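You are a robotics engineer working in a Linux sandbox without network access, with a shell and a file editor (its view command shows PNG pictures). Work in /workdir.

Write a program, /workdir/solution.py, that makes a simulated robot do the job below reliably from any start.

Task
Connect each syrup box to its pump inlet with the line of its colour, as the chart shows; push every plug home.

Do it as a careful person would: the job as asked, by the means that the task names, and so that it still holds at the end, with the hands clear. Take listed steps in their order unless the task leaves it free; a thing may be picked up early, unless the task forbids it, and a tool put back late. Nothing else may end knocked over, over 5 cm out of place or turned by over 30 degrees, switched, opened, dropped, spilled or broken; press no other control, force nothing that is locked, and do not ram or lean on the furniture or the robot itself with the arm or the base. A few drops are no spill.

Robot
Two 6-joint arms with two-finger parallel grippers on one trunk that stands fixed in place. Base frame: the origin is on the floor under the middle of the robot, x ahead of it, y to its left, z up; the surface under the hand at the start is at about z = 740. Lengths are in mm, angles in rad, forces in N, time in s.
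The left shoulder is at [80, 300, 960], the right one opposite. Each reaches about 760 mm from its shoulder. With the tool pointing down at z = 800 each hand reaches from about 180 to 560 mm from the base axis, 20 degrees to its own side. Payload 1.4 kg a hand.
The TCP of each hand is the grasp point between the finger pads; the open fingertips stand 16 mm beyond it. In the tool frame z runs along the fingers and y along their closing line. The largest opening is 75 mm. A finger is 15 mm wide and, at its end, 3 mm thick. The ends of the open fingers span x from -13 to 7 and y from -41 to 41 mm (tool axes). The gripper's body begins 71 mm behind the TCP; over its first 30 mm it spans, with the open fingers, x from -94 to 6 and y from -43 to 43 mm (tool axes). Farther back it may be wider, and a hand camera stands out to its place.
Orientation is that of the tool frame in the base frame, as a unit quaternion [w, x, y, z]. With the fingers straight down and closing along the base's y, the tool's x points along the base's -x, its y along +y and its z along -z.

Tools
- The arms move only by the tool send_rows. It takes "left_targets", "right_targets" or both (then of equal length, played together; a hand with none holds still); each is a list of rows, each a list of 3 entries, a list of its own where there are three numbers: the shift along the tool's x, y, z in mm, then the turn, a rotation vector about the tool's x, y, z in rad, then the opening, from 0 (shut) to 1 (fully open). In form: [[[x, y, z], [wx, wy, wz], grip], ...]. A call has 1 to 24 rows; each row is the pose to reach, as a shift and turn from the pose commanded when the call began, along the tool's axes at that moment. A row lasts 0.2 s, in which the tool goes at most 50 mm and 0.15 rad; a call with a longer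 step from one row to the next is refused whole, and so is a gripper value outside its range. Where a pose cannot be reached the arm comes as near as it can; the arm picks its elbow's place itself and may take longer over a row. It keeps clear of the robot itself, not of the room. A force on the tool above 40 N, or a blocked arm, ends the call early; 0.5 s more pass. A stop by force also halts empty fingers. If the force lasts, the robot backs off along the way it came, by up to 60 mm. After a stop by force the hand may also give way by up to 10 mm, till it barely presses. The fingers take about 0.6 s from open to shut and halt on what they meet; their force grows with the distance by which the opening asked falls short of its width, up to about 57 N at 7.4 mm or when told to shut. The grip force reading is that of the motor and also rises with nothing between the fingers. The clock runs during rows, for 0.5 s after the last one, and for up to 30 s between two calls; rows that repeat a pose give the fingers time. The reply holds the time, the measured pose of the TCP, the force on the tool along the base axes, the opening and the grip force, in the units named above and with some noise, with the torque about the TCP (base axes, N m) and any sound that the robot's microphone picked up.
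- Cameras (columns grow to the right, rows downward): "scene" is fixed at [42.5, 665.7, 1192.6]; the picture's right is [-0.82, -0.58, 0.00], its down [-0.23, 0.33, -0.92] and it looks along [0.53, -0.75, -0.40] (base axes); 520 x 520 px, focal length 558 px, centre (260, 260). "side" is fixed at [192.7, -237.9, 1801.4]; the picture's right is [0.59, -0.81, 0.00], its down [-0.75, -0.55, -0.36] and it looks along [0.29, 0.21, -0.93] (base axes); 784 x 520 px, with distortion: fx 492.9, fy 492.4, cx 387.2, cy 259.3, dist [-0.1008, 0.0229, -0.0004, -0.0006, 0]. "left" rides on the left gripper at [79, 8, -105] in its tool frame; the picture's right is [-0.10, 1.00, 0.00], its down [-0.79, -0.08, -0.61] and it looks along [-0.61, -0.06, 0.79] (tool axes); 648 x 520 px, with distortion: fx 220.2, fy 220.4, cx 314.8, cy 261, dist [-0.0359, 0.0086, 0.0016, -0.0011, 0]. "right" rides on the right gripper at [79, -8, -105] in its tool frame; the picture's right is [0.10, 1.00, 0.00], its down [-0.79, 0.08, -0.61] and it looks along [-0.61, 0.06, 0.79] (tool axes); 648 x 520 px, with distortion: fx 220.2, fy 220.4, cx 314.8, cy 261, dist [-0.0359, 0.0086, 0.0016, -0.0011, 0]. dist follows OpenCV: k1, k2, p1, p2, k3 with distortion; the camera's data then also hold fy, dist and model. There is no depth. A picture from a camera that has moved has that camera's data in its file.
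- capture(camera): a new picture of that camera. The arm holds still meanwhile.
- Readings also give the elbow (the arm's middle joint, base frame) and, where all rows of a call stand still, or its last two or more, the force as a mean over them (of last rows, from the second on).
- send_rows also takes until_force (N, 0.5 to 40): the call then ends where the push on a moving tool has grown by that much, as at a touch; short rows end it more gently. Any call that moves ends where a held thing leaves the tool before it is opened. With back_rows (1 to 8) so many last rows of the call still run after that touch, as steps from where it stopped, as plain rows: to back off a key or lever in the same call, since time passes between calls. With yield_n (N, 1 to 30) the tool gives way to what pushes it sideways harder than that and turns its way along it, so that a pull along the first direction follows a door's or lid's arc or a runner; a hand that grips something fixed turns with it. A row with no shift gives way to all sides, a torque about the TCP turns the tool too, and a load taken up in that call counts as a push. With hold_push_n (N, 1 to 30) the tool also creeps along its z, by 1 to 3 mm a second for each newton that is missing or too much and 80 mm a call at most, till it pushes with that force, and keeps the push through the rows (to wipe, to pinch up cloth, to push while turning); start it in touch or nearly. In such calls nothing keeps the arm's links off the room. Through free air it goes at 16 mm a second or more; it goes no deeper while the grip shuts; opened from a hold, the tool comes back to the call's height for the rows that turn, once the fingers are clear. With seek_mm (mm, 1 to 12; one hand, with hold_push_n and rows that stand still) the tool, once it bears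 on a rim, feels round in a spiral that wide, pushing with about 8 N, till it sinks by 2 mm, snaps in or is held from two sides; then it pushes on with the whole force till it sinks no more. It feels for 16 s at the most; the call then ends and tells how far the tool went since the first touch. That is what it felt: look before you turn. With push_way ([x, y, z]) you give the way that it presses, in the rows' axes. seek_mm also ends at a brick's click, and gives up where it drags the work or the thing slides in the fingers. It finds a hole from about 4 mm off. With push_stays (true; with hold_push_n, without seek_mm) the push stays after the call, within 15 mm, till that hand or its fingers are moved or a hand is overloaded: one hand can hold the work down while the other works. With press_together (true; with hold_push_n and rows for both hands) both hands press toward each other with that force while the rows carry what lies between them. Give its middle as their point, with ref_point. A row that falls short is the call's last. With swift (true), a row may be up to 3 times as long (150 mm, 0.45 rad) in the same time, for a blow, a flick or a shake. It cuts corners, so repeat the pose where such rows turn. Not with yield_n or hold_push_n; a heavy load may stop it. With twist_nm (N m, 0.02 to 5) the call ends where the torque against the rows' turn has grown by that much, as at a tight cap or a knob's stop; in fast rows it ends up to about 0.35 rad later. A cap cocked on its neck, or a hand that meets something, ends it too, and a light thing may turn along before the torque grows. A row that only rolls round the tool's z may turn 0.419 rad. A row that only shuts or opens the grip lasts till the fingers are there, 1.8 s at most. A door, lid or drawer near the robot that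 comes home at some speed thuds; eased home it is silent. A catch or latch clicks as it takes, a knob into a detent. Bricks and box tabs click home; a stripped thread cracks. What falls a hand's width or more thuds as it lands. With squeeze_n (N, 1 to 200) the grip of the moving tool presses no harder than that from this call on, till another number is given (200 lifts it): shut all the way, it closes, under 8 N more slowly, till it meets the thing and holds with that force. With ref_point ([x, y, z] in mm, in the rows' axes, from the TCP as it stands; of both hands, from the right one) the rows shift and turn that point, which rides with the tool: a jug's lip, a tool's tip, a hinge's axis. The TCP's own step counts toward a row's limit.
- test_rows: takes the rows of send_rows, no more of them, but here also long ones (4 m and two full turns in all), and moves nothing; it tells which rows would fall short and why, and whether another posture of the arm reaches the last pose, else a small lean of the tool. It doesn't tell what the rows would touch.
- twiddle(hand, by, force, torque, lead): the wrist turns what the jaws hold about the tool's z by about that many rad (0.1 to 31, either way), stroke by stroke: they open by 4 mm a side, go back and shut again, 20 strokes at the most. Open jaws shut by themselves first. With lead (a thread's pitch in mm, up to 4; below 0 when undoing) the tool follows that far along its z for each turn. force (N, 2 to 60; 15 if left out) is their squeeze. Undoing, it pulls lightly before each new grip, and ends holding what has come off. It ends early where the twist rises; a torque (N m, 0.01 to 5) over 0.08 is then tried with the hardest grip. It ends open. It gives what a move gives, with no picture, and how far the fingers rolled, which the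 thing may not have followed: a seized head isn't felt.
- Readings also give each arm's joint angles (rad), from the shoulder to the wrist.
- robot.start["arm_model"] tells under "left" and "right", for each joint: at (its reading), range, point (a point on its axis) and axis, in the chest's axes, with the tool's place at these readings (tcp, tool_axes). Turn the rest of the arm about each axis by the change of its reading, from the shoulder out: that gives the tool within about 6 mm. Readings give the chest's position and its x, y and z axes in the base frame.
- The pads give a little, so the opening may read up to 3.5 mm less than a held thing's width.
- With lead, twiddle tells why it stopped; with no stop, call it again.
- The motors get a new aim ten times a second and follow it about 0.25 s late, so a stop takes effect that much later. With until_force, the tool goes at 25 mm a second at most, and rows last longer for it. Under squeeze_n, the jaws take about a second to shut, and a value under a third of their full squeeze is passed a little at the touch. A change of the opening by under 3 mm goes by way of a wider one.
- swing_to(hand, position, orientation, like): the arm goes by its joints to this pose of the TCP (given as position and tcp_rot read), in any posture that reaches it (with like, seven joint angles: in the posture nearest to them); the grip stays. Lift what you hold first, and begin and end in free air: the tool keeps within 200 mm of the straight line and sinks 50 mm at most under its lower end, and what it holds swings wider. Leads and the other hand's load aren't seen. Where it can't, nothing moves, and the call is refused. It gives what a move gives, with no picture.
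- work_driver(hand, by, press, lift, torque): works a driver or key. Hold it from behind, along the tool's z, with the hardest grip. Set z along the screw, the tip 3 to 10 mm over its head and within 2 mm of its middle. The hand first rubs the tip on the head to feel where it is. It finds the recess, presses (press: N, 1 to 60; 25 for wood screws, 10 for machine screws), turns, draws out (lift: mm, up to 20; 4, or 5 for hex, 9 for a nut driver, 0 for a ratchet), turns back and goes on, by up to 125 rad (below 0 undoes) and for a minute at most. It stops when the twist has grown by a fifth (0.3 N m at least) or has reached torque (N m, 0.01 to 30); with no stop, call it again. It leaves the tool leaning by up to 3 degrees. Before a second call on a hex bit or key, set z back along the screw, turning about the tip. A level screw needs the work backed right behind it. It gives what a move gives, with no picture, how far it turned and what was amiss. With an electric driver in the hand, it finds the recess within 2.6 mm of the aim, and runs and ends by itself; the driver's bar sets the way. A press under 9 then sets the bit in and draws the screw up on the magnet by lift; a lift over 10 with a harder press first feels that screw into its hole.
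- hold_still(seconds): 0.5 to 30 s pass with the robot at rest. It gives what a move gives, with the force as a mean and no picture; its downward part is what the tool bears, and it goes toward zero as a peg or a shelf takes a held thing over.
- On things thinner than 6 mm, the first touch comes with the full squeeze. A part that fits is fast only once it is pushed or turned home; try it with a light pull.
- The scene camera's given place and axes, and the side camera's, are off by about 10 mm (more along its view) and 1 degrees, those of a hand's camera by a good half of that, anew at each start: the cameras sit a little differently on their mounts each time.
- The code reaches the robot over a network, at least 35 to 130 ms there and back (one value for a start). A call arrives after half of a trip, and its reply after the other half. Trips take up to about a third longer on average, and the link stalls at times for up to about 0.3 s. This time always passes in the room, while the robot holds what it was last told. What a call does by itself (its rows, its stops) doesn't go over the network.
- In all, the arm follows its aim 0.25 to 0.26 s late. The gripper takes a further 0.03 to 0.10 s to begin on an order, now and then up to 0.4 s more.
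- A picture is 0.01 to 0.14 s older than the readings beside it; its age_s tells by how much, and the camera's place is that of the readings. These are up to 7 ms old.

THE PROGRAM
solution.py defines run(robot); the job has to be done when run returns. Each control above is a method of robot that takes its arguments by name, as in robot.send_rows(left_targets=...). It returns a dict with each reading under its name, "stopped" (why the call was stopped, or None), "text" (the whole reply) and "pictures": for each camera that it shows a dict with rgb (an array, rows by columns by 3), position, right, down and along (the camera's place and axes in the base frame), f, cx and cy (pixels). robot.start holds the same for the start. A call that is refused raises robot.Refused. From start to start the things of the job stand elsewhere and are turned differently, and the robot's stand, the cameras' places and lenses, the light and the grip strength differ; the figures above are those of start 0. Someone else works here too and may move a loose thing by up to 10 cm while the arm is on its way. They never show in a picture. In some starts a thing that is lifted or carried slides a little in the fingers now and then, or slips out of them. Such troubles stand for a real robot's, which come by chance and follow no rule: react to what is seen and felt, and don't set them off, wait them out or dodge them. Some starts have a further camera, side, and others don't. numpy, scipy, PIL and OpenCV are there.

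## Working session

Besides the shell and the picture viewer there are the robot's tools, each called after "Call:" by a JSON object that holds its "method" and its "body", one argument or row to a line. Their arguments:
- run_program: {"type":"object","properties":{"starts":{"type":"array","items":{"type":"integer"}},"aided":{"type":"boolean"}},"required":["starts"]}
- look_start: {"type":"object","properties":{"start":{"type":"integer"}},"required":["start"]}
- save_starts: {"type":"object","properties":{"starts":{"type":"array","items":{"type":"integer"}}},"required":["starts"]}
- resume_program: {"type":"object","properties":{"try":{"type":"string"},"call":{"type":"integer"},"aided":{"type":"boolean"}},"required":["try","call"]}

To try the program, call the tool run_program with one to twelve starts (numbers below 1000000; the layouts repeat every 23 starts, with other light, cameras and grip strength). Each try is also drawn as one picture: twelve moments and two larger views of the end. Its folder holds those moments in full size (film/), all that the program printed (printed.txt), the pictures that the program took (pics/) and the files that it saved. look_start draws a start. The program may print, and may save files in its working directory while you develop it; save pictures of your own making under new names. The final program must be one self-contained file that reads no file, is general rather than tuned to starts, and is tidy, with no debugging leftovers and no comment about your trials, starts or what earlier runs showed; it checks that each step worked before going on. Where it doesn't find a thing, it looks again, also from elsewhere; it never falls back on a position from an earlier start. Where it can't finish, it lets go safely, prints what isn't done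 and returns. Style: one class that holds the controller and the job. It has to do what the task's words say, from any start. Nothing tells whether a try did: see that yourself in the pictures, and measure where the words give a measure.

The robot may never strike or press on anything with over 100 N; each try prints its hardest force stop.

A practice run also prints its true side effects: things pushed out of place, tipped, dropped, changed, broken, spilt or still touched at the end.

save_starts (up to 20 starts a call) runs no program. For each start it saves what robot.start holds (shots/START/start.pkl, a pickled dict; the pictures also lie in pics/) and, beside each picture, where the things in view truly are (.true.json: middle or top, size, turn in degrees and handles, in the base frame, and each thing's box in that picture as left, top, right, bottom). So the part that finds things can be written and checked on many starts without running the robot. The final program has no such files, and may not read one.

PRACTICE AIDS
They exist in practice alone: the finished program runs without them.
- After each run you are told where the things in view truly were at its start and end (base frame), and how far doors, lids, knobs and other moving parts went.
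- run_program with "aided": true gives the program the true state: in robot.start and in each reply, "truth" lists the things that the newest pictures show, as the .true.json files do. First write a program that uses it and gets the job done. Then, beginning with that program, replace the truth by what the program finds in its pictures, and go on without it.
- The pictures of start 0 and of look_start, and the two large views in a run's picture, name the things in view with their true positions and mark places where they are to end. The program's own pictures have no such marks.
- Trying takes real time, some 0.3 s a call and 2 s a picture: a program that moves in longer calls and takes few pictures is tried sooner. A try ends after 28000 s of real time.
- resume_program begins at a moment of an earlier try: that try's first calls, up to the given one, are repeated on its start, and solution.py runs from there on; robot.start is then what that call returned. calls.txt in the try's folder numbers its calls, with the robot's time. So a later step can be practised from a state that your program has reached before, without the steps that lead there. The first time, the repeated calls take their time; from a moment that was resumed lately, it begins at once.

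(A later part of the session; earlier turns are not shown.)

View /workdir/tmp/a.jpg

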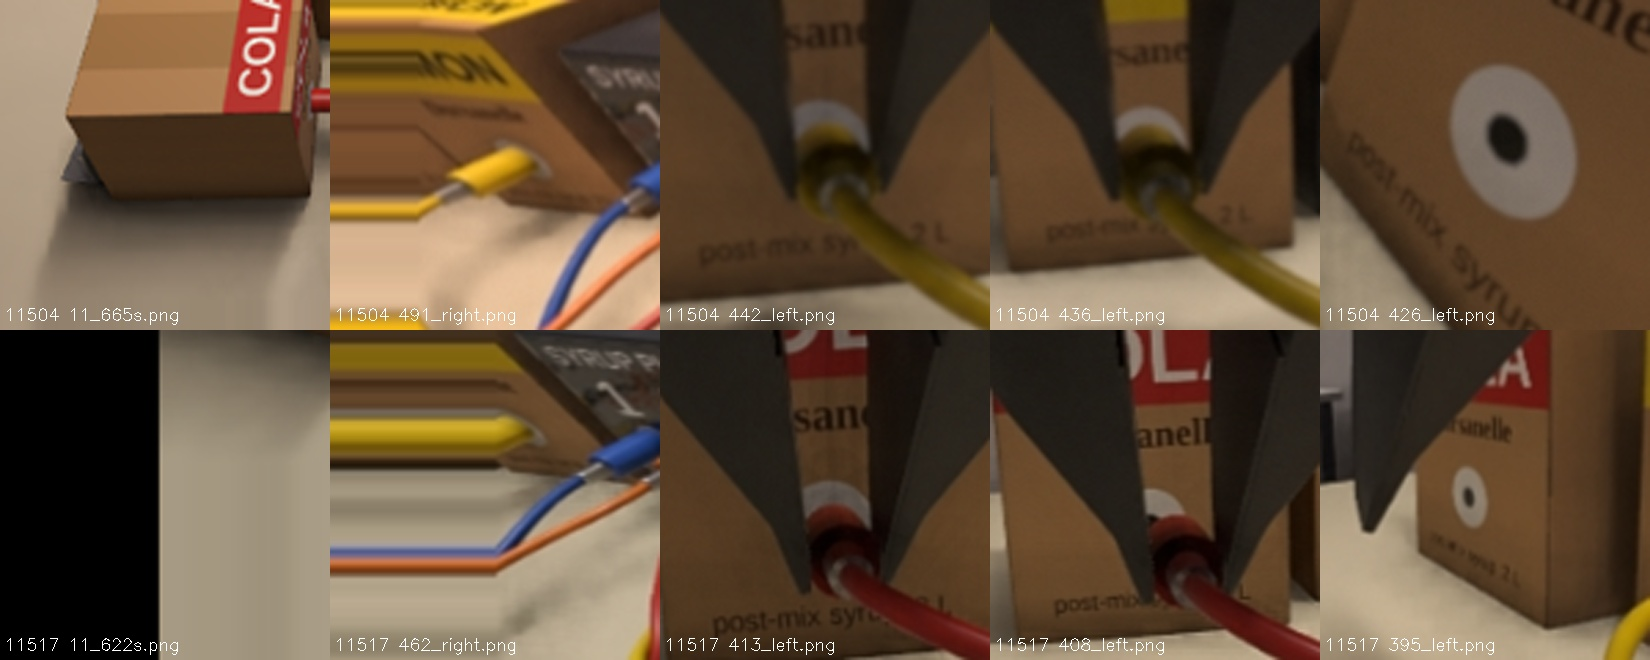

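Call:
{"method": "run_program", "body": {
  "starts": [13800,13801,13802,13803,13805,13807,13811,13814,13815,13819,13822,13824]
}}

```text
start 13800: the program ran to its end; ended at 580 s after 405 calls; force stops 0; side effects: none; picture: runs/042_start13800/film.png
truly, at the start (base frame, mm): red line middle [415.0, -178.0, 744.0]; red plug middle [417.0, 124.0, 749.0], turned 179.0 degrees; red plug middle [415.0, -480.0, 749.0], turned 0.0 degrees; yellow line middle [448.0, -157.0, 747.0]; yellow plug middle [480.0, 135.0, 749.0], turned -13.0 degrees; yellow plug middle [472.0, -451.0, 749.0], turned -180.0 degrees; blue line middle [329.0, -71.0, 744.0]; blue plug middle [328.0, 231.0, 749.0], turned 8.0 degrees; blue plug middle [330.0, -373.0, 749.0], turned 3.0 degrees; orange line middle [494.0, -58.0, 744.0]; orange plug middle [497.0, 243.0, 749.0], turned 2.0 degrees; orange plug middle [463.0, -357.0, 749.0], turned -26.0 degrees; green line middle [480.0, -22.0, 745.0]; green plug middle [445.0, 275.0, 749.0], turned -1.0 degrees; green plug middle [512.0, -319.0, 749.0], turned -174.0 degrees; cola syrup box middle [600.0, 290.0, 807.0], turned -90.0 degrees
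truly, at the end (base frame, mm): red line middle [425.0, 74.0, 758.0]; red plug middle [533.0, 288.0, 785.0], turned 81.0 degrees; red plug middle [533.0, -38.0, 785.0], turned 91.0 degrees; yellow line middle [446.0, -48.0, 764.0]; yellow plug middle [533.0, 159.0, 785.0], turned -89.0 degrees; yellow plug middle [533.0, -84.0, 785.0], turned -90.0 degrees; blue line middle [410.0, -139.0, 763.0]; blue plug middle [533.0, 54.0, 785.0], turned -89.0 degrees; blue plug middle [533.0, -235.0, 785.0], turned -91.0 degrees; orange line middle [444.0, -136.0, 763.0]; orange plug middle [533.0, 8.0, 785.0], turned 91.0 degrees; orange plug middle [533.0, -360.0, 785.0], turned -90.0 degrees; green line middle [455.0, -243.0, 767.0]; green plug middle [533.0, -129.0, 785.0], turned -93.0 degrees; green plug middle [533.0, -485.0, 785.0], turned -90.0 degrees; cola syrup box middle [621.0, 289.0, 807.0], turned -90.0 degrees
Every plug snapped home.

start 13801: the program ran to its end; ended at 748 s after 509 calls; force stops 0; side effects: none; picture: runs/042_start13801/film.png
truly, at the start (base frame, mm): red line middle [416.0, 26.0, 744.0]; red plug middle [420.0, 324.0, 749.0], turned 165.0 degrees; red plug middle [383.0, -270.0, 749.0], turned -17.0 degrees; yellow line middle [496.0, 115.0, 744.0]; yellow plug middle [492.0, 418.0, 749.0], turned 1.0 degrees; yellow plug middle [498.0, -187.0, 749.0], turned 180.0 degrees; blue line middle [331.0, 138.0, 744.0]; blue plug middle [324.0, 440.0, 749.0], turned 9.0 degrees; blue plug middle [338.0, -164.0, 749.0], turned 4.0 degrees; orange line middle [433.0, 233.0, 744.0]; orange plug middle [418.0, 535.0, 749.0], turned 3.0 degrees; orange plug middle [446.0, -69.0, 749.0], turned -178.0 degrees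; green line middle [421.0, 134.0, 747.0]; green plug middle [398.0, 429.0, 749.0], turned 170.0 degrees; green plug middle [528.0, -145.0, 749.0], turned 18.0 degrees; syrup pump unit middle [620.0, 162.0, 800.0], turned -90.0 degrees
truly, at the end (base frame, mm): red line middle [397.0, 315.0, 759.0]; red plug middle [533.0, 485.0, 785.0], turned -89.0 degrees; red plug middle [533.0, 162.0, 785.0], turned 91.0 degrees; yellow line middle [406.0, 186.0, 760.0]; yellow plug middle [533.0, 360.0, 785.0], turned 90.0 degrees; yellow plug middle [533.0, 116.0, 785.0], turned 93.0 degrees; blue line middle [427.0, 46.0, 768.0]; blue plug middle [533.0, 254.0, 785.0], turned -61.0 degrees; blue plug middle [533.0, -35.0, 785.0], turned 87.0 degrees; orange line middle [410.0, 48.0, 759.0]; orange plug middle [533.0, 208.0, 785.0], turned -90.0 degrees; orange plug middle [533.0, -160.0, 785.0], turned -90.0 degrees; green line middle [416.0, -78.0, 760.0]; green plug middle [533.0, 71.0, 785.0], turned -89.0 degrees; green plug middle [532.0, -293.0, 785.0], turned -91.0 degrees; lemon syrup box middle [621.0, 360.0, 807.0], turned -90.0 degrees
Every plug snapped home.

start 13802: the program ran to its end; ended at 953 s after 610 calls; force stops 2, the hardest at 40 N; side effects: none; picture: runs/042_start13802/film.png
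truly, at the start (base frame, mm): red line middle [415.0, -122.0, 746.0]; red plug middle [417.0, 175.0, 749.0], turned -163.0 degrees; red plug middle [395.0, -420.0, 749.0], turned -1.0 degrees; yellow line middle [503.0, -36.0, 744.0]; yellow plug middle [497.0, 266.0, 749.0], turned 1.0 degrees; yellow plug middle [508.0, -338.0, 749.0], turned -180.0 degrees; blue line middle [335.0, -65.0, 744.0]; blue plug middle [336.0, 237.0, 749.0], turned 7.0 degrees; blue plug middle [335.0, -367.0, 749.0], turned 2.0 degrees; orange line middle [443.0, 65.0, 744.0]; orange plug middle [447.0, 368.0, 749.0], turned -1.0 degrees; orange plug middle [435.0, -236.0, 749.0], turned 171.0 degrees; green line middle [408.0, -94.0, 744.0]; green plug middle [372.0, 204.0, 749.0], turned 1.0 degrees; green plug middle [441.0, -391.0, 749.0], turned 7.0 degrees; ginger syrup box middle [592.0, -444.0, 807.0], turned -95.0 degrees
truly, at the end (base frame, mm): red line middle [435.0, 104.0, 765.0]; red plug middle [527.0, 333.0, 785.0], turned 99.0 degrees; red plug middle [533.0, 12.0, 785.0], turned 91.0 degrees; yellow line middle [407.0, 42.0, 759.0]; yellow plug middle [533.0, 210.0, 785.0], turned -88.0 degrees; yellow plug middle [533.0, -34.0, 785.0], turned 92.0 degrees; blue line middle [390.0, -44.0, 756.0]; blue plug middle [533.0, 104.0, 785.0], turned -87.0 degrees; blue plug middle [533.0, -185.0, 785.0], turned -91.0 degrees; orange line middle [426.0, -91.0, 759.0]; orange plug middle [533.0, 58.0, 785.0], turned 89.0 degrees; orange plug middle [533.0, -310.0, 785.0], turned -90.0 degrees; green line middle [422.0, -210.0, 766.0]; green plug middle [533.0, -80.0, 785.0], turned -86.0 degrees; green plug middle [526.0, -435.0, 785.0], turned -96.0 degrees; cola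 syrup box middle [615.0, 343.0, 807.0], turned -84.0 degrees
Every plug snapped home.

start 13803: the program ran to its end; ended at 676 s after 427 calls; force stops 0; side effects: none; picture: runs/042_start13803/film.png
truly, at the start (base frame, mm): red line middle [420.0, -184.0, 744.0]; red plug middle [411.0, 118.0, 749.0], turned -178.0 degrees; red plug middle [432.0, -485.0, 749.0], turned 3.0 degrees; yellow line middle [500.0, -112.0, 744.0]; yellow plug middle [497.0, 190.0, 749.0], turned 1.0 degrees; yellow plug middle [502.0, -414.0, 749.0], turned 180.0 degrees; blue line middle [363.0, -218.0, 744.0]; blue plug middle [356.0, 84.0, 749.0], turned -179.0 degrees; blue plug middle [377.0, -520.0, 749.0], turned 4.0 degrees; orange line middle [450.0, -88.0, 744.0]; orange plug middle [451.0, 214.0, 749.0], turned 0.0 degrees; orange plug middle [447.0, -390.0, 749.0], turned 179.0 degrees; green line middle [414.0, -59.0, 746.0]; green plug middle [397.0, 236.0, 749.0], turned 178.0 degrees; green plug middle [527.0, -329.0, 749.0], turned 29.0 degrees; tonic syrup box middle [620.0, -235.0, 807.0], turned -90.0 degrees
truly, at the end (base frame, mm): red line middle [417.0, 67.0, 761.0]; red plug middle [513.0, 289.0, 785.0], turned -83.0 degrees; red plug middle [533.0, -38.0, 785.0], turned 91.0 degrees; yellow line middle [474.0, -16.0, 758.0]; yellow plug middle [533.0, 160.0, 785.0], turned -91.0 degrees; yellow plug middle [533.0, -84.0, 785.0], turned 95.0 degrees; blue line middle [414.0, -141.0, 762.0]; blue plug middle [533.0, 54.0, 785.0], turned 84.0 degrees; blue plug middle [533.0, -235.0, 785.0], turned -82.0 degrees; orange line middle [416.0, -166.0, 758.0]; orange plug middle [533.0, 8.0, 785.0], turned -89.0 degrees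; orange plug middle [533.0, -360.0, 785.0], turned -89.0 degrees; green line middle [460.0, -246.0, 768.0]; green plug middle [533.0, -130.0, 785.0], turned -90.0 degrees; green plug middle [527.0, -489.0, 785.0], turned 82.0 degrees; cola syrup box middle [600.0, 299.0, 807.0], turned -84.0 degrees
Every plug snapped home.

start 13805: the program ran to its end; ended at 707 s after 471 calls; force stops 0; side effects: none; picture: runs/042_start13805/film.png
truly, at the start (base frame, mm): red line middle [395.0, -163.0, 744.0]; red plug middle [366.0, 138.0, 749.0], turned -175.0 degrees; red plug middle [426.0, -463.0, 749.0], turned 6.0 degrees; yellow line middle [443.0, -70.0, 744.0]; yellow plug middle [438.0, 232.0, 749.0], turned 1.0 degrees; yellow plug middle [446.0, -372.0, 749.0], turned -180.0 degrees; blue line middle [283.0, -40.0, 744.0]; blue plug middle [280.0, 262.0, 749.0], turned 8.0 degrees; blue plug middle [287.0, -342.0, 749.0], turned 3.0 degrees; orange line middle [408.0, 7.0, 744.0]; orange plug middle [399.0, 309.0, 749.0], turned 2.0 degrees; orange plug middle [413.0, -295.0, 749.0], turned -179.0 degrees; green line middle [333.0, 9.0, 744.0]; green plug middle [331.0, 311.0, 749.0], turned -180.0 degrees; green plug middle [337.0, -293.0, 749.0], turned 1.0 degrees; tonic syrup box middle [570.0, -185.0, 807.0], turned -90.0 degrees
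truly, at the end (base frame, mm): red line middle [408.0, 151.0, 777.0]; red plug middle [482.0, 341.0, 785.0], turned 91.0 degrees; red plug middle [483.0, 12.0, 785.0], turned 91.0 degrees; yellow line middle [366.0, 25.0, 761.0]; yellow plug middle [483.0, 209.0, 785.0], turned -90.0 degrees; yellow plug middle [483.0, -34.0, 785.0], turned -91.0 degrees; blue line middle [340.0, -47.0, 757.0]; blue plug middle [483.0, 104.0, 785.0], turned -86.0 degrees; blue plug middle [483.0, -185.0, 785.0], turned 97.0 degrees; orange line middle [366.0, -100.0, 758.0]; orange plug middle [483.0, 58.0, 785.0], turned -31.0 degrees; orange plug middle [483.0, -310.0, 785.0], turned -90.0 degrees; green line middle [351.0, -248.0, 760.0]; green plug middle [483.0, -80.0, 785.0], turned 89.0 degrees; green plug middle [483.0, -435.0, 785.0], turned -90.0 degrees; cola syrup box middle [570.0, 343.0, 807.0], turned -89.0 degrees
Every plug snapped home.

start 13807: the program ran to its end; ended at 558 s after 383 calls; force stops 0; side effects: none; picture: runs/042_start13807/film.png
truly, at the start (base frame, mm): red line middle [367.0, 85.0, 744.0]; red plug middle [369.0, 387.0, 749.0], turned 179.0 degrees; red plug middle [368.0, -217.0, 749.0], turned 1.0 degrees; yellow line middle [450.0, 209.0, 744.0]; yellow plug middle [465.0, 511.0, 749.0], turned -2.0 degrees; yellow plug middle [434.0, -92.0, 749.0], turned 176.0 degrees; blue line middle [293.0, 26.0, 744.0]; blue plug middle [274.0, 328.0, 749.0], turned 9.0 degrees; blue plug middle [312.0, -275.0, 749.0], turned 5.0 degrees; orange line middle [407.0, 109.0, 744.0]; orange plug middle [404.0, 412.0, 749.0], turned 1.0 degrees; orange plug middle [407.0, -192.0, 749.0], turned 180.0 degrees; green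 line middle [305.0, 147.0, 744.0]; green plug middle [288.0, 449.0, 749.0], turned -177.0 degrees; green plug middle [321.0, -155.0, 749.0], turned 3.0 degrees; syrup pump unit middle [570.0, 162.0, 800.0], turned -90.0 degrees
truly, at the end (base frame, mm): red line middle [380.0, 264.0, 765.0]; red plug middle [483.0, 485.0, 785.0], turned -90.0 degrees; red plug middle [483.0, 162.0, 785.0], turned 90.0 degrees; yellow line middle [362.0, 194.0, 760.0]; yellow plug middle [483.0, 360.0, 785.0], turned -90.0 degrees; yellow plug middle [483.0, 116.0, 785.0], turned -92.0 degrees; blue line middle [342.0, 86.0, 761.0]; blue plug middle [483.0, 254.0, 785.0], turned -87.0 degrees; blue plug middle [483.0, -35.0, 785.0], turned -92.0 degrees; orange line middle [366.0, 48.0, 757.0]; orange plug middle [483.0, 208.0, 785.0], turned 85.0 degrees; orange plug middle [483.0, -160.0, 785.0], turned -95.0 degrees; green line middle [376.0, -51.0, 767.0]; green plug middle [483.0, 70.0, 785.0], turned 88.0 degrees; green plug middle [476.0, -285.0, 785.0], turned -99.0 degrees; ginger syrup box middle [563.0, -300.0, 807.0], turned -100.0 degrees
Every plug snapped home.

start 13811: the program ran to its end; ended at 663 s after 450 calls; force stops 0; side effects: none; picture: runs/042_start13811/film.png
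truly, at the start (base frame, mm): red line middle [367.0, -65.0, 744.0]; red plug middle [368.0, 237.0, 749.0], turned 179.0 degrees; red plug middle [368.0, -367.0, 749.0], turned 1.0 degrees; yellow line middle [425.0, -110.0, 744.0]; yellow plug middle [420.0, 193.0, 749.0], turned 1.0 degrees; yellow plug middle [429.0, -411.0, 749.0], turned -180.0 degrees; blue line middle [271.0, -15.0, 744.0]; blue plug middle [271.0, 287.0, 749.0], turned 8.0 degrees; blue plug middle [272.0, -317.0, 749.0], turned 3.0 degrees; orange line middle [398.0, 24.0, 744.0]; orange plug middle [389.0, 326.0, 749.0], turned 2.0 degrees; orange plug middle [404.0, -278.0, 749.0], turned -179.0 degrees; green line middle [312.0, -4.0, 744.0]; green plug middle [310.0, 298.0, 749.0], turned 180.0 degrees; green plug middle [314.0, -306.0, 749.0], turned 1.0 degrees; tonic syrup box middle [570.0, -185.0, 807.0], turned -90.0 degrees
truly, at the end (base frame, mm): red line middle [379.0, 109.0, 769.0]; red plug middle [478.0, 338.0, 785.0], turned -88.0 degrees; red plug middle [483.0, 12.0, 785.0], turned 91.0 degrees; yellow line middle [362.0, 69.0, 758.0]; yellow plug middle [483.0, 210.0, 785.0], turned 89.0 degrees; yellow plug middle [483.0, -34.0, 785.0], turned 97.0 degrees; blue line middle [339.0, -46.0, 759.0]; blue plug middle [483.0, 104.0, 785.0], turned -88.0 degrees; blue plug middle [483.0, -185.0, 785.0], turned -90.0 degrees; orange line middle [371.0, -94.0, 760.0]; orange plug middle [483.0, 58.0, 785.0], turned -89.0 degrees; orange plug middle [483.0, -310.0, 785.0], turned -90.0 degrees; green line middle [373.0, -215.0, 768.0]; green plug middle [483.0, -79.0, 785.0], turned 87.0 degrees; green plug middle [483.0, -435.0, 785.0], turned 90.0 degrees; mango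 syrup box middle [571.0, -310.0, 807.0], turned -90.0 degrees
Every plug snapped home.

start 13814: the program ran to its end; ended at 666 s after 451 calls; force stops 0; side effects: none; picture: runs/042_start13814/film.png
truly, at the start (base frame, mm): red line middle [443.0, -119.0, 746.0]; red plug middle [430.0, 177.0, 749.0], turned -166.0 degrees; red plug middle [416.0, -415.0, 749.0], turned 179.0 degrees; yellow line middle [503.0, -130.0, 744.0]; yellow plug middle [501.0, 173.0, 749.0], turned 1.0 degrees; yellow plug middle [503.0, -432.0, 749.0], turned 180.0 degrees; blue line middle [340.0, -96.0, 744.0]; blue plug middle [343.0, 206.0, 749.0], turned 7.0 degrees; blue plug middle [337.0, -398.0, 749.0], turned 2.0 degrees; orange line middle [471.0, 2.0, 750.0]; orange plug middle [393.0, 282.0, 749.0], turned 9.0 degrees; orange plug middle [447.0, -281.0, 749.0], turned 157.0 degrees; green line middle [474.0, -23.0, 747.0]; green plug middle [452.0, 267.0, 749.0], turned -164.0 degrees; green plug middle [379.0, -294.0, 749.0], turned -32.0 degrees; tonic syrup box middle [620.0, -235.0, 807.0], turned -90.0 degrees
truly, at the end (base frame, mm): red line middle [437.0, 58.0, 770.0]; red plug middle [533.0, 284.0, 785.0], turned -88.0 degrees; red plug middle [533.0, -38.0, 785.0], turned -92.0 degrees; yellow line middle [414.0, -20.0, 754.0]; yellow plug middle [533.0, 160.0, 785.0], turned 89.0 degrees; yellow plug middle [533.0, -84.0, 785.0], turned 90.0 degrees; blue line middle [419.0, -148.0, 763.0]; blue plug middle [533.0, 54.0, 785.0], turned -89.0 degrees; blue plug middle [533.0, -235.0, 785.0], turned -90.0 degrees; orange line middle [416.0, -195.0, 764.0]; orange plug middle [533.0, 8.0, 785.0], turned -90.0 degrees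; orange plug middle [533.0, -360.0, 785.0], turned -90.0 degrees; green line middle [436.0, -252.0, 770.0]; green plug middle [533.0, -130.0, 785.0], turned 90.0 degrees; green plug middle [531.0, -489.0, 785.0], turned -94.0 degrees; cola syrup box middle [621.0, 285.0, 807.0], turned -90.0 degrees
Every plug snapped home.

start 13815: the program ran to its end; ended at 1206 s after 786 calls; force stops 0; side effects: none; picture: runs/042_start13815/film.png
truly, at the start (base frame, mm): red line middle [312.0, 140.0, 745.0]; red plug middle [303.0, 440.0, 749.0], turned 176.0 degrees; red plug middle [364.0, -156.0, 749.0], turned 7.0 degrees; yellow line middle [472.0, -41.0, 745.0]; yellow plug middle [468.0, 260.0, 749.0], turned 0.0 degrees; yellow plug middle [449.0, -340.0, 749.0], turned 171.0 degrees; blue line middle [354.0, 143.0, 744.0]; blue plug middle [395.0, 441.0, 749.0], turned -10.0 degrees; blue plug middle [294.0, -151.0, 749.0], turned 174.0 degrees; orange line middle [456.0, 95.0, 744.0]; orange plug middle [453.0, 397.0, 749.0], turned 180.0 degrees; orange plug middle [484.0, -205.0, 749.0], turned 4.0 degrees; green line middle [298.0, 45.0, 745.0]; green plug middle [278.0, 346.0, 749.0], turned 6.0 degrees; green plug middle [327.0, -255.0, 749.0], turned -178.0 degrees; syrup pump unit middle [570.0, 112.0, 800.0], turned -90.0 degrees
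truly, at the end (base frame, mm): red line middle [369.0, 228.0, 764.0]; red plug middle [483.0, 435.0, 785.0], turned -90.0 degrees; red plug middle [483.0, 112.0, 785.0], turned 91.0 degrees; yellow line middle [350.0, 140.0, 758.0]; yellow plug middle [482.0, 309.0, 785.0], turned -88.0 degrees; yellow plug middle [483.0, 66.0, 785.0], turned 91.0 degrees; blue line middle [343.0, 30.0, 760.0]; blue plug middle [482.0, 204.0, 785.0], turned -58.0 degrees; blue plug middle [483.0, -85.0, 785.0], turned -92.0 degrees; orange line middle [357.0, -35.0, 759.0]; orange plug middle [483.0, 158.0, 785.0], turned 90.0 degrees; orange plug middle [483.0, -210.0, 785.0], turned 90.0 degrees; green line middle [391.0, -106.0, 770.0]; green plug middle [483.0, 20.0, 785.0], turned -77.0 degrees; green plug middle [482.0, -341.0, 785.0], turned 92.0 degrees; ginger syrup box middle [571.0, -342.0, 807.0], turned -90.0 degrees
Every plug snapped home.

start 13819: the program ran to its end; ended at 623 s after 419 calls; force stops 0; side effects: none; picture: runs/042_start13819/film.png
truly, at the start (base frame, mm): red line middle [465.0, -194.0, 744.0]; red plug middle [420.0, 105.0, 749.0], turned -172.0 degrees; red plug middle [512.0, -492.0, 749.0], turned 9.0 degrees; yellow line middle [479.0, -64.0, 745.0]; yellow plug middle [486.0, 237.0, 749.0], turned -10.0 degrees; yellow plug middle [518.0, -363.0, 749.0], turned -166.0 degrees; blue line middle [345.0, -65.0, 744.0]; blue plug middle [345.0, 237.0, 749.0], turned 6.0 degrees; blue plug middle [345.0, -367.0, 749.0], turned 2.0 degrees; orange line middle [491.0, 10.0, 744.0]; orange plug middle [471.0, 310.0, 749.0], turned -5.0 degrees; orange plug middle [517.0, -290.0, 749.0], turned -177.0 degrees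; green line middle [399.0, -48.0, 744.0]; green plug middle [408.0, 254.0, 749.0], turned 178.0 degrees; green plug middle [391.0, -350.0, 749.0], turned -1.0 degrees; cola syrup box middle [594.0, 348.0, 807.0], turned -85.0 degrees
truly, at the end (base frame, mm): red line middle [400.0, 144.0, 760.0]; red plug middle [529.0, 342.0, 785.0], turned -85.0 degrees; red plug middle [533.0, 12.0, 785.0], turned 90.0 degrees; yellow line middle [413.0, 75.0, 766.0]; yellow plug middle [532.0, 211.0, 785.0], turned 101.0 degrees; yellow plug middle [533.0, -34.0, 785.0], turned 92.0 degrees; blue line middle [389.0, -46.0, 760.0]; blue plug middle [533.0, 104.0, 785.0], turned -86.0 degrees; blue plug middle [533.0, -185.0, 785.0], turned -90.0 degrees; orange line middle [426.0, -89.0, 761.0]; orange plug middle [533.0, 58.0, 785.0], turned 84.0 degrees; orange plug middle [533.0, -310.0, 785.0], turned -90.0 degrees; green line middle [404.0, -244.0, 759.0]; green plug middle [533.0, -80.0, 785.0], turned -88.0 degrees; green plug middle [533.0, -435.0, 785.0], turned -90.0 degrees; mango syrup box middle [621.0, -310.0, 807.0], turned -90.0 degrees
Every plug snapped home.

start 13822: the program ran to its end; ended at 629 s after 420 calls; force stops 0; side effects: none; picture: runs/042_start13822/film.png
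truly, at the start (base frame, mm): red line middle [367.0, 85.0, 744.0]; red plug middle [369.0, 387.0, 749.0], turned 179.0 degrees; red plug middle [368.0, -217.0, 749.0], turned 1.0 degrees; yellow line middle [455.0, 106.0, 744.0]; yellow plug middle [447.0, 409.0, 749.0], turned 2.0 degrees; yellow plug middle [461.0, -195.0, 749.0], turned -179.0 degrees; blue line middle [293.0, 120.0, 744.0]; blue plug middle [292.0, 422.0, 749.0], turned 8.0 degrees; blue plug middle [295.0, -182.0, 749.0], turned 3.0 degrees; orange line middle [406.0, 88.0, 744.0]; orange plug middle [404.0, 391.0, 749.0], turned 1.0 degrees; orange plug middle [406.0, -213.0, 749.0], turned 180.0 degrees; green line middle [332.0, 208.0, 744.0]; green plug middle [341.0, 510.0, 749.0], turned 178.0 degrees; green plug middle [323.0, -94.0, 749.0], turned -1.0 degrees; syrup pump unit middle [570.0, 162.0, 800.0], turned -90.0 degrees
truly, at the end (base frame, mm): red line middle [382.0, 266.0, 765.0]; red plug middle [482.0, 490.0, 785.0], turned 92.0 degrees; red plug middle [483.0, 162.0, 785.0], turned 90.0 degrees; yellow line middle [361.0, 197.0, 762.0]; yellow plug middle [483.0, 360.0, 785.0], turned 90.0 degrees; yellow plug middle [483.0, 116.0, 785.0], turned 92.0 degrees; blue line middle [340.0, 100.0, 757.0]; blue plug middle [483.0, 254.0, 785.0], turned -77.0 degrees; blue plug middle [483.0, -35.0, 785.0], turned -90.0 degrees; orange line middle [368.0, 50.0, 758.0]; orange plug middle [483.0, 208.0, 785.0], turned -90.0 degrees; orange plug middle [483.0, -160.0, 785.0], turned -91.0 degrees; green line middle [380.0, -63.0, 769.0]; green plug middle [483.0, 70.0, 785.0], turned 89.0 degrees; green plug middle [482.0, -293.0, 785.0], turned 88.0 degrees; ginger syrup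 box middle [570.0, -295.0, 807.0], turned -91.0 degrees
Every plug snapped home.

start 13824: the program ran to its end; ended at 999 s after 664 calls; force stops 0; side effects: none; picture: runs/042_start13824/film.png
truly, at the start (base frame, mm): red line middle [416.0, 26.0, 744.0]; red plug middle [420.0, 324.0, 749.0], turned 165.0 degrees; red plug middle [383.0, -270.0, 749.0], turned -17.0 degrees; yellow line middle [496.0, 115.0, 744.0]; yellow plug middle [492.0, 418.0, 749.0], turned 1.0 degrees; yellow plug middle [498.0, -186.0, 749.0], turned -180.0 degrees; blue line middle [331.0, 138.0, 744.0]; blue plug middle [324.0, 440.0, 749.0], turned 9.0 degrees; blue plug middle [338.0, -164.0, 749.0], turned 4.0 degrees; orange line middle [433.0, 233.0, 744.0]; orange plug middle [417.0, 535.0, 749.0], turned 3.0 degrees; orange plug middle [446.0, -69.0, 749.0], turned -178.0 degrees; green line middle [421.0, 135.0, 747.0]; green plug middle [398.0, 429.0, 749.0], turned 170.0 degrees; green plug middle [528.0, -144.0, 749.0], turned 18.0 degrees; ginger syrup box middle [617.0, -295.0, 807.0], turned -91.0 degrees
truly, at the end (base frame, mm): red line middle [411.0, 279.0, 762.0]; red plug middle [533.0, 485.0, 785.0], turned -90.0 degrees; red plug middle [533.0, 162.0, 785.0], turned 90.0 degrees; yellow line middle [416.0, 205.0, 771.0]; yellow plug middle [533.0, 360.0, 785.0], turned 90.0 degrees; yellow plug middle [533.0, 116.0, 785.0], turned 92.0 degrees; blue line middle [411.0, 60.0, 762.0]; blue plug middle [533.0, 254.0, 785.0], turned -81.0 degrees; blue plug middle [533.0, -35.0, 785.0], turned -90.0 degrees; orange line middle [423.0, 58.0, 761.0]; orange plug middle [533.0, 208.0, 785.0], turned -90.0 degrees; orange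 plug middle [533.0, -160.0, 785.0], turned -90.0 degrees; green line middle [443.0, -55.0, 765.0]; green plug middle [533.0, 71.0, 785.0], turned 89.0 degrees; green plug middle [532.0, -293.0, 785.0], turned -88.0 degrees; lemon syrup box middle [621.0, 360.0, 807.0], turned -90.0 degrees
Every plug snapped home.
```

```bash
cd /workdir && md5sum solution.py && wc -l solution.py && python3 -m py_compile solution.py && echo ok && grep -nE "open\(|truth|np\.load|pickle|imwrite|imread|\.save\(" solution.py; grep -nE "^(class|def) " solution.py; grep -n "print(" solution.py; ls runs/042_start13815; cat runs/042_start13815/printed.txt
```

```text
a6361c7b22540b4742d370a70f4f5662  solution.py
1752 solution.py
ok
84:class SyrupLines:
1751:def run(robot):
1740:        print("Not done: " + "; ".join(missing) if missing else "Every plug snapped home.")
1747:            print(f"Stopped early: {error}")
calls.txt
film
film.png
pics
printed.txt
solution.py
Every plug snapped home.
```

View /workdir/runs/042_start13815/film.png

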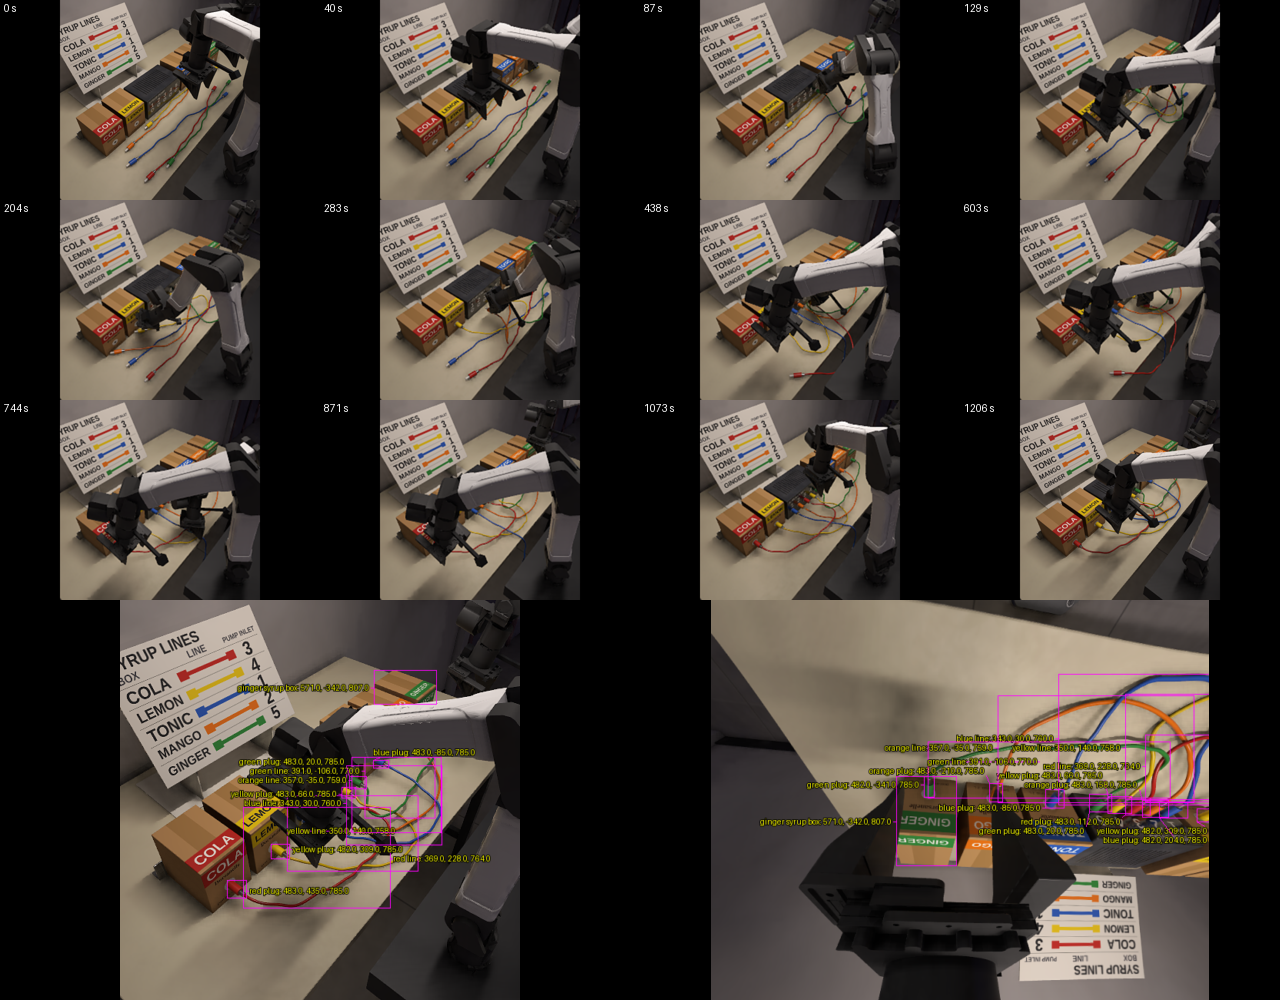

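```bash
cd /workdir && head -8 runs/042_start13815/calls.txt | cut -c1-220; echo ...; cat runs/04[12]_start*/calls.txt | sed -E 's/-?[0-9]+(\.[0-9]+)?/N/g' | cut -c1-200 | sort | uniq -c | sort -rn | head -30; echo; grep -ilE "slip|left the|leaves|thud" runs/04[12]_start*/calls.txt; md5sum runs/04[12]_start*/solution.py | cut -d' ' -f1 | sort | uniq -c; cat runs/04[12]_start*/printed.txt | sort | uniq -c
```

```text
1 0.8 s swing_to
2 3.0 s send_rows
3 3.8 s swing_to
4 6.7 s send_rows
5 6.8 s capture
6 7.0 s capture
7 9.9 s send_rows
8 9.9 s capture
...
   8838 N N s send_rows
   2011 N N s capture
    565 N N s swing_to

     24 a6361c7b22540b4742d370a70f4f5662
     24 Every plug snapped home.
```

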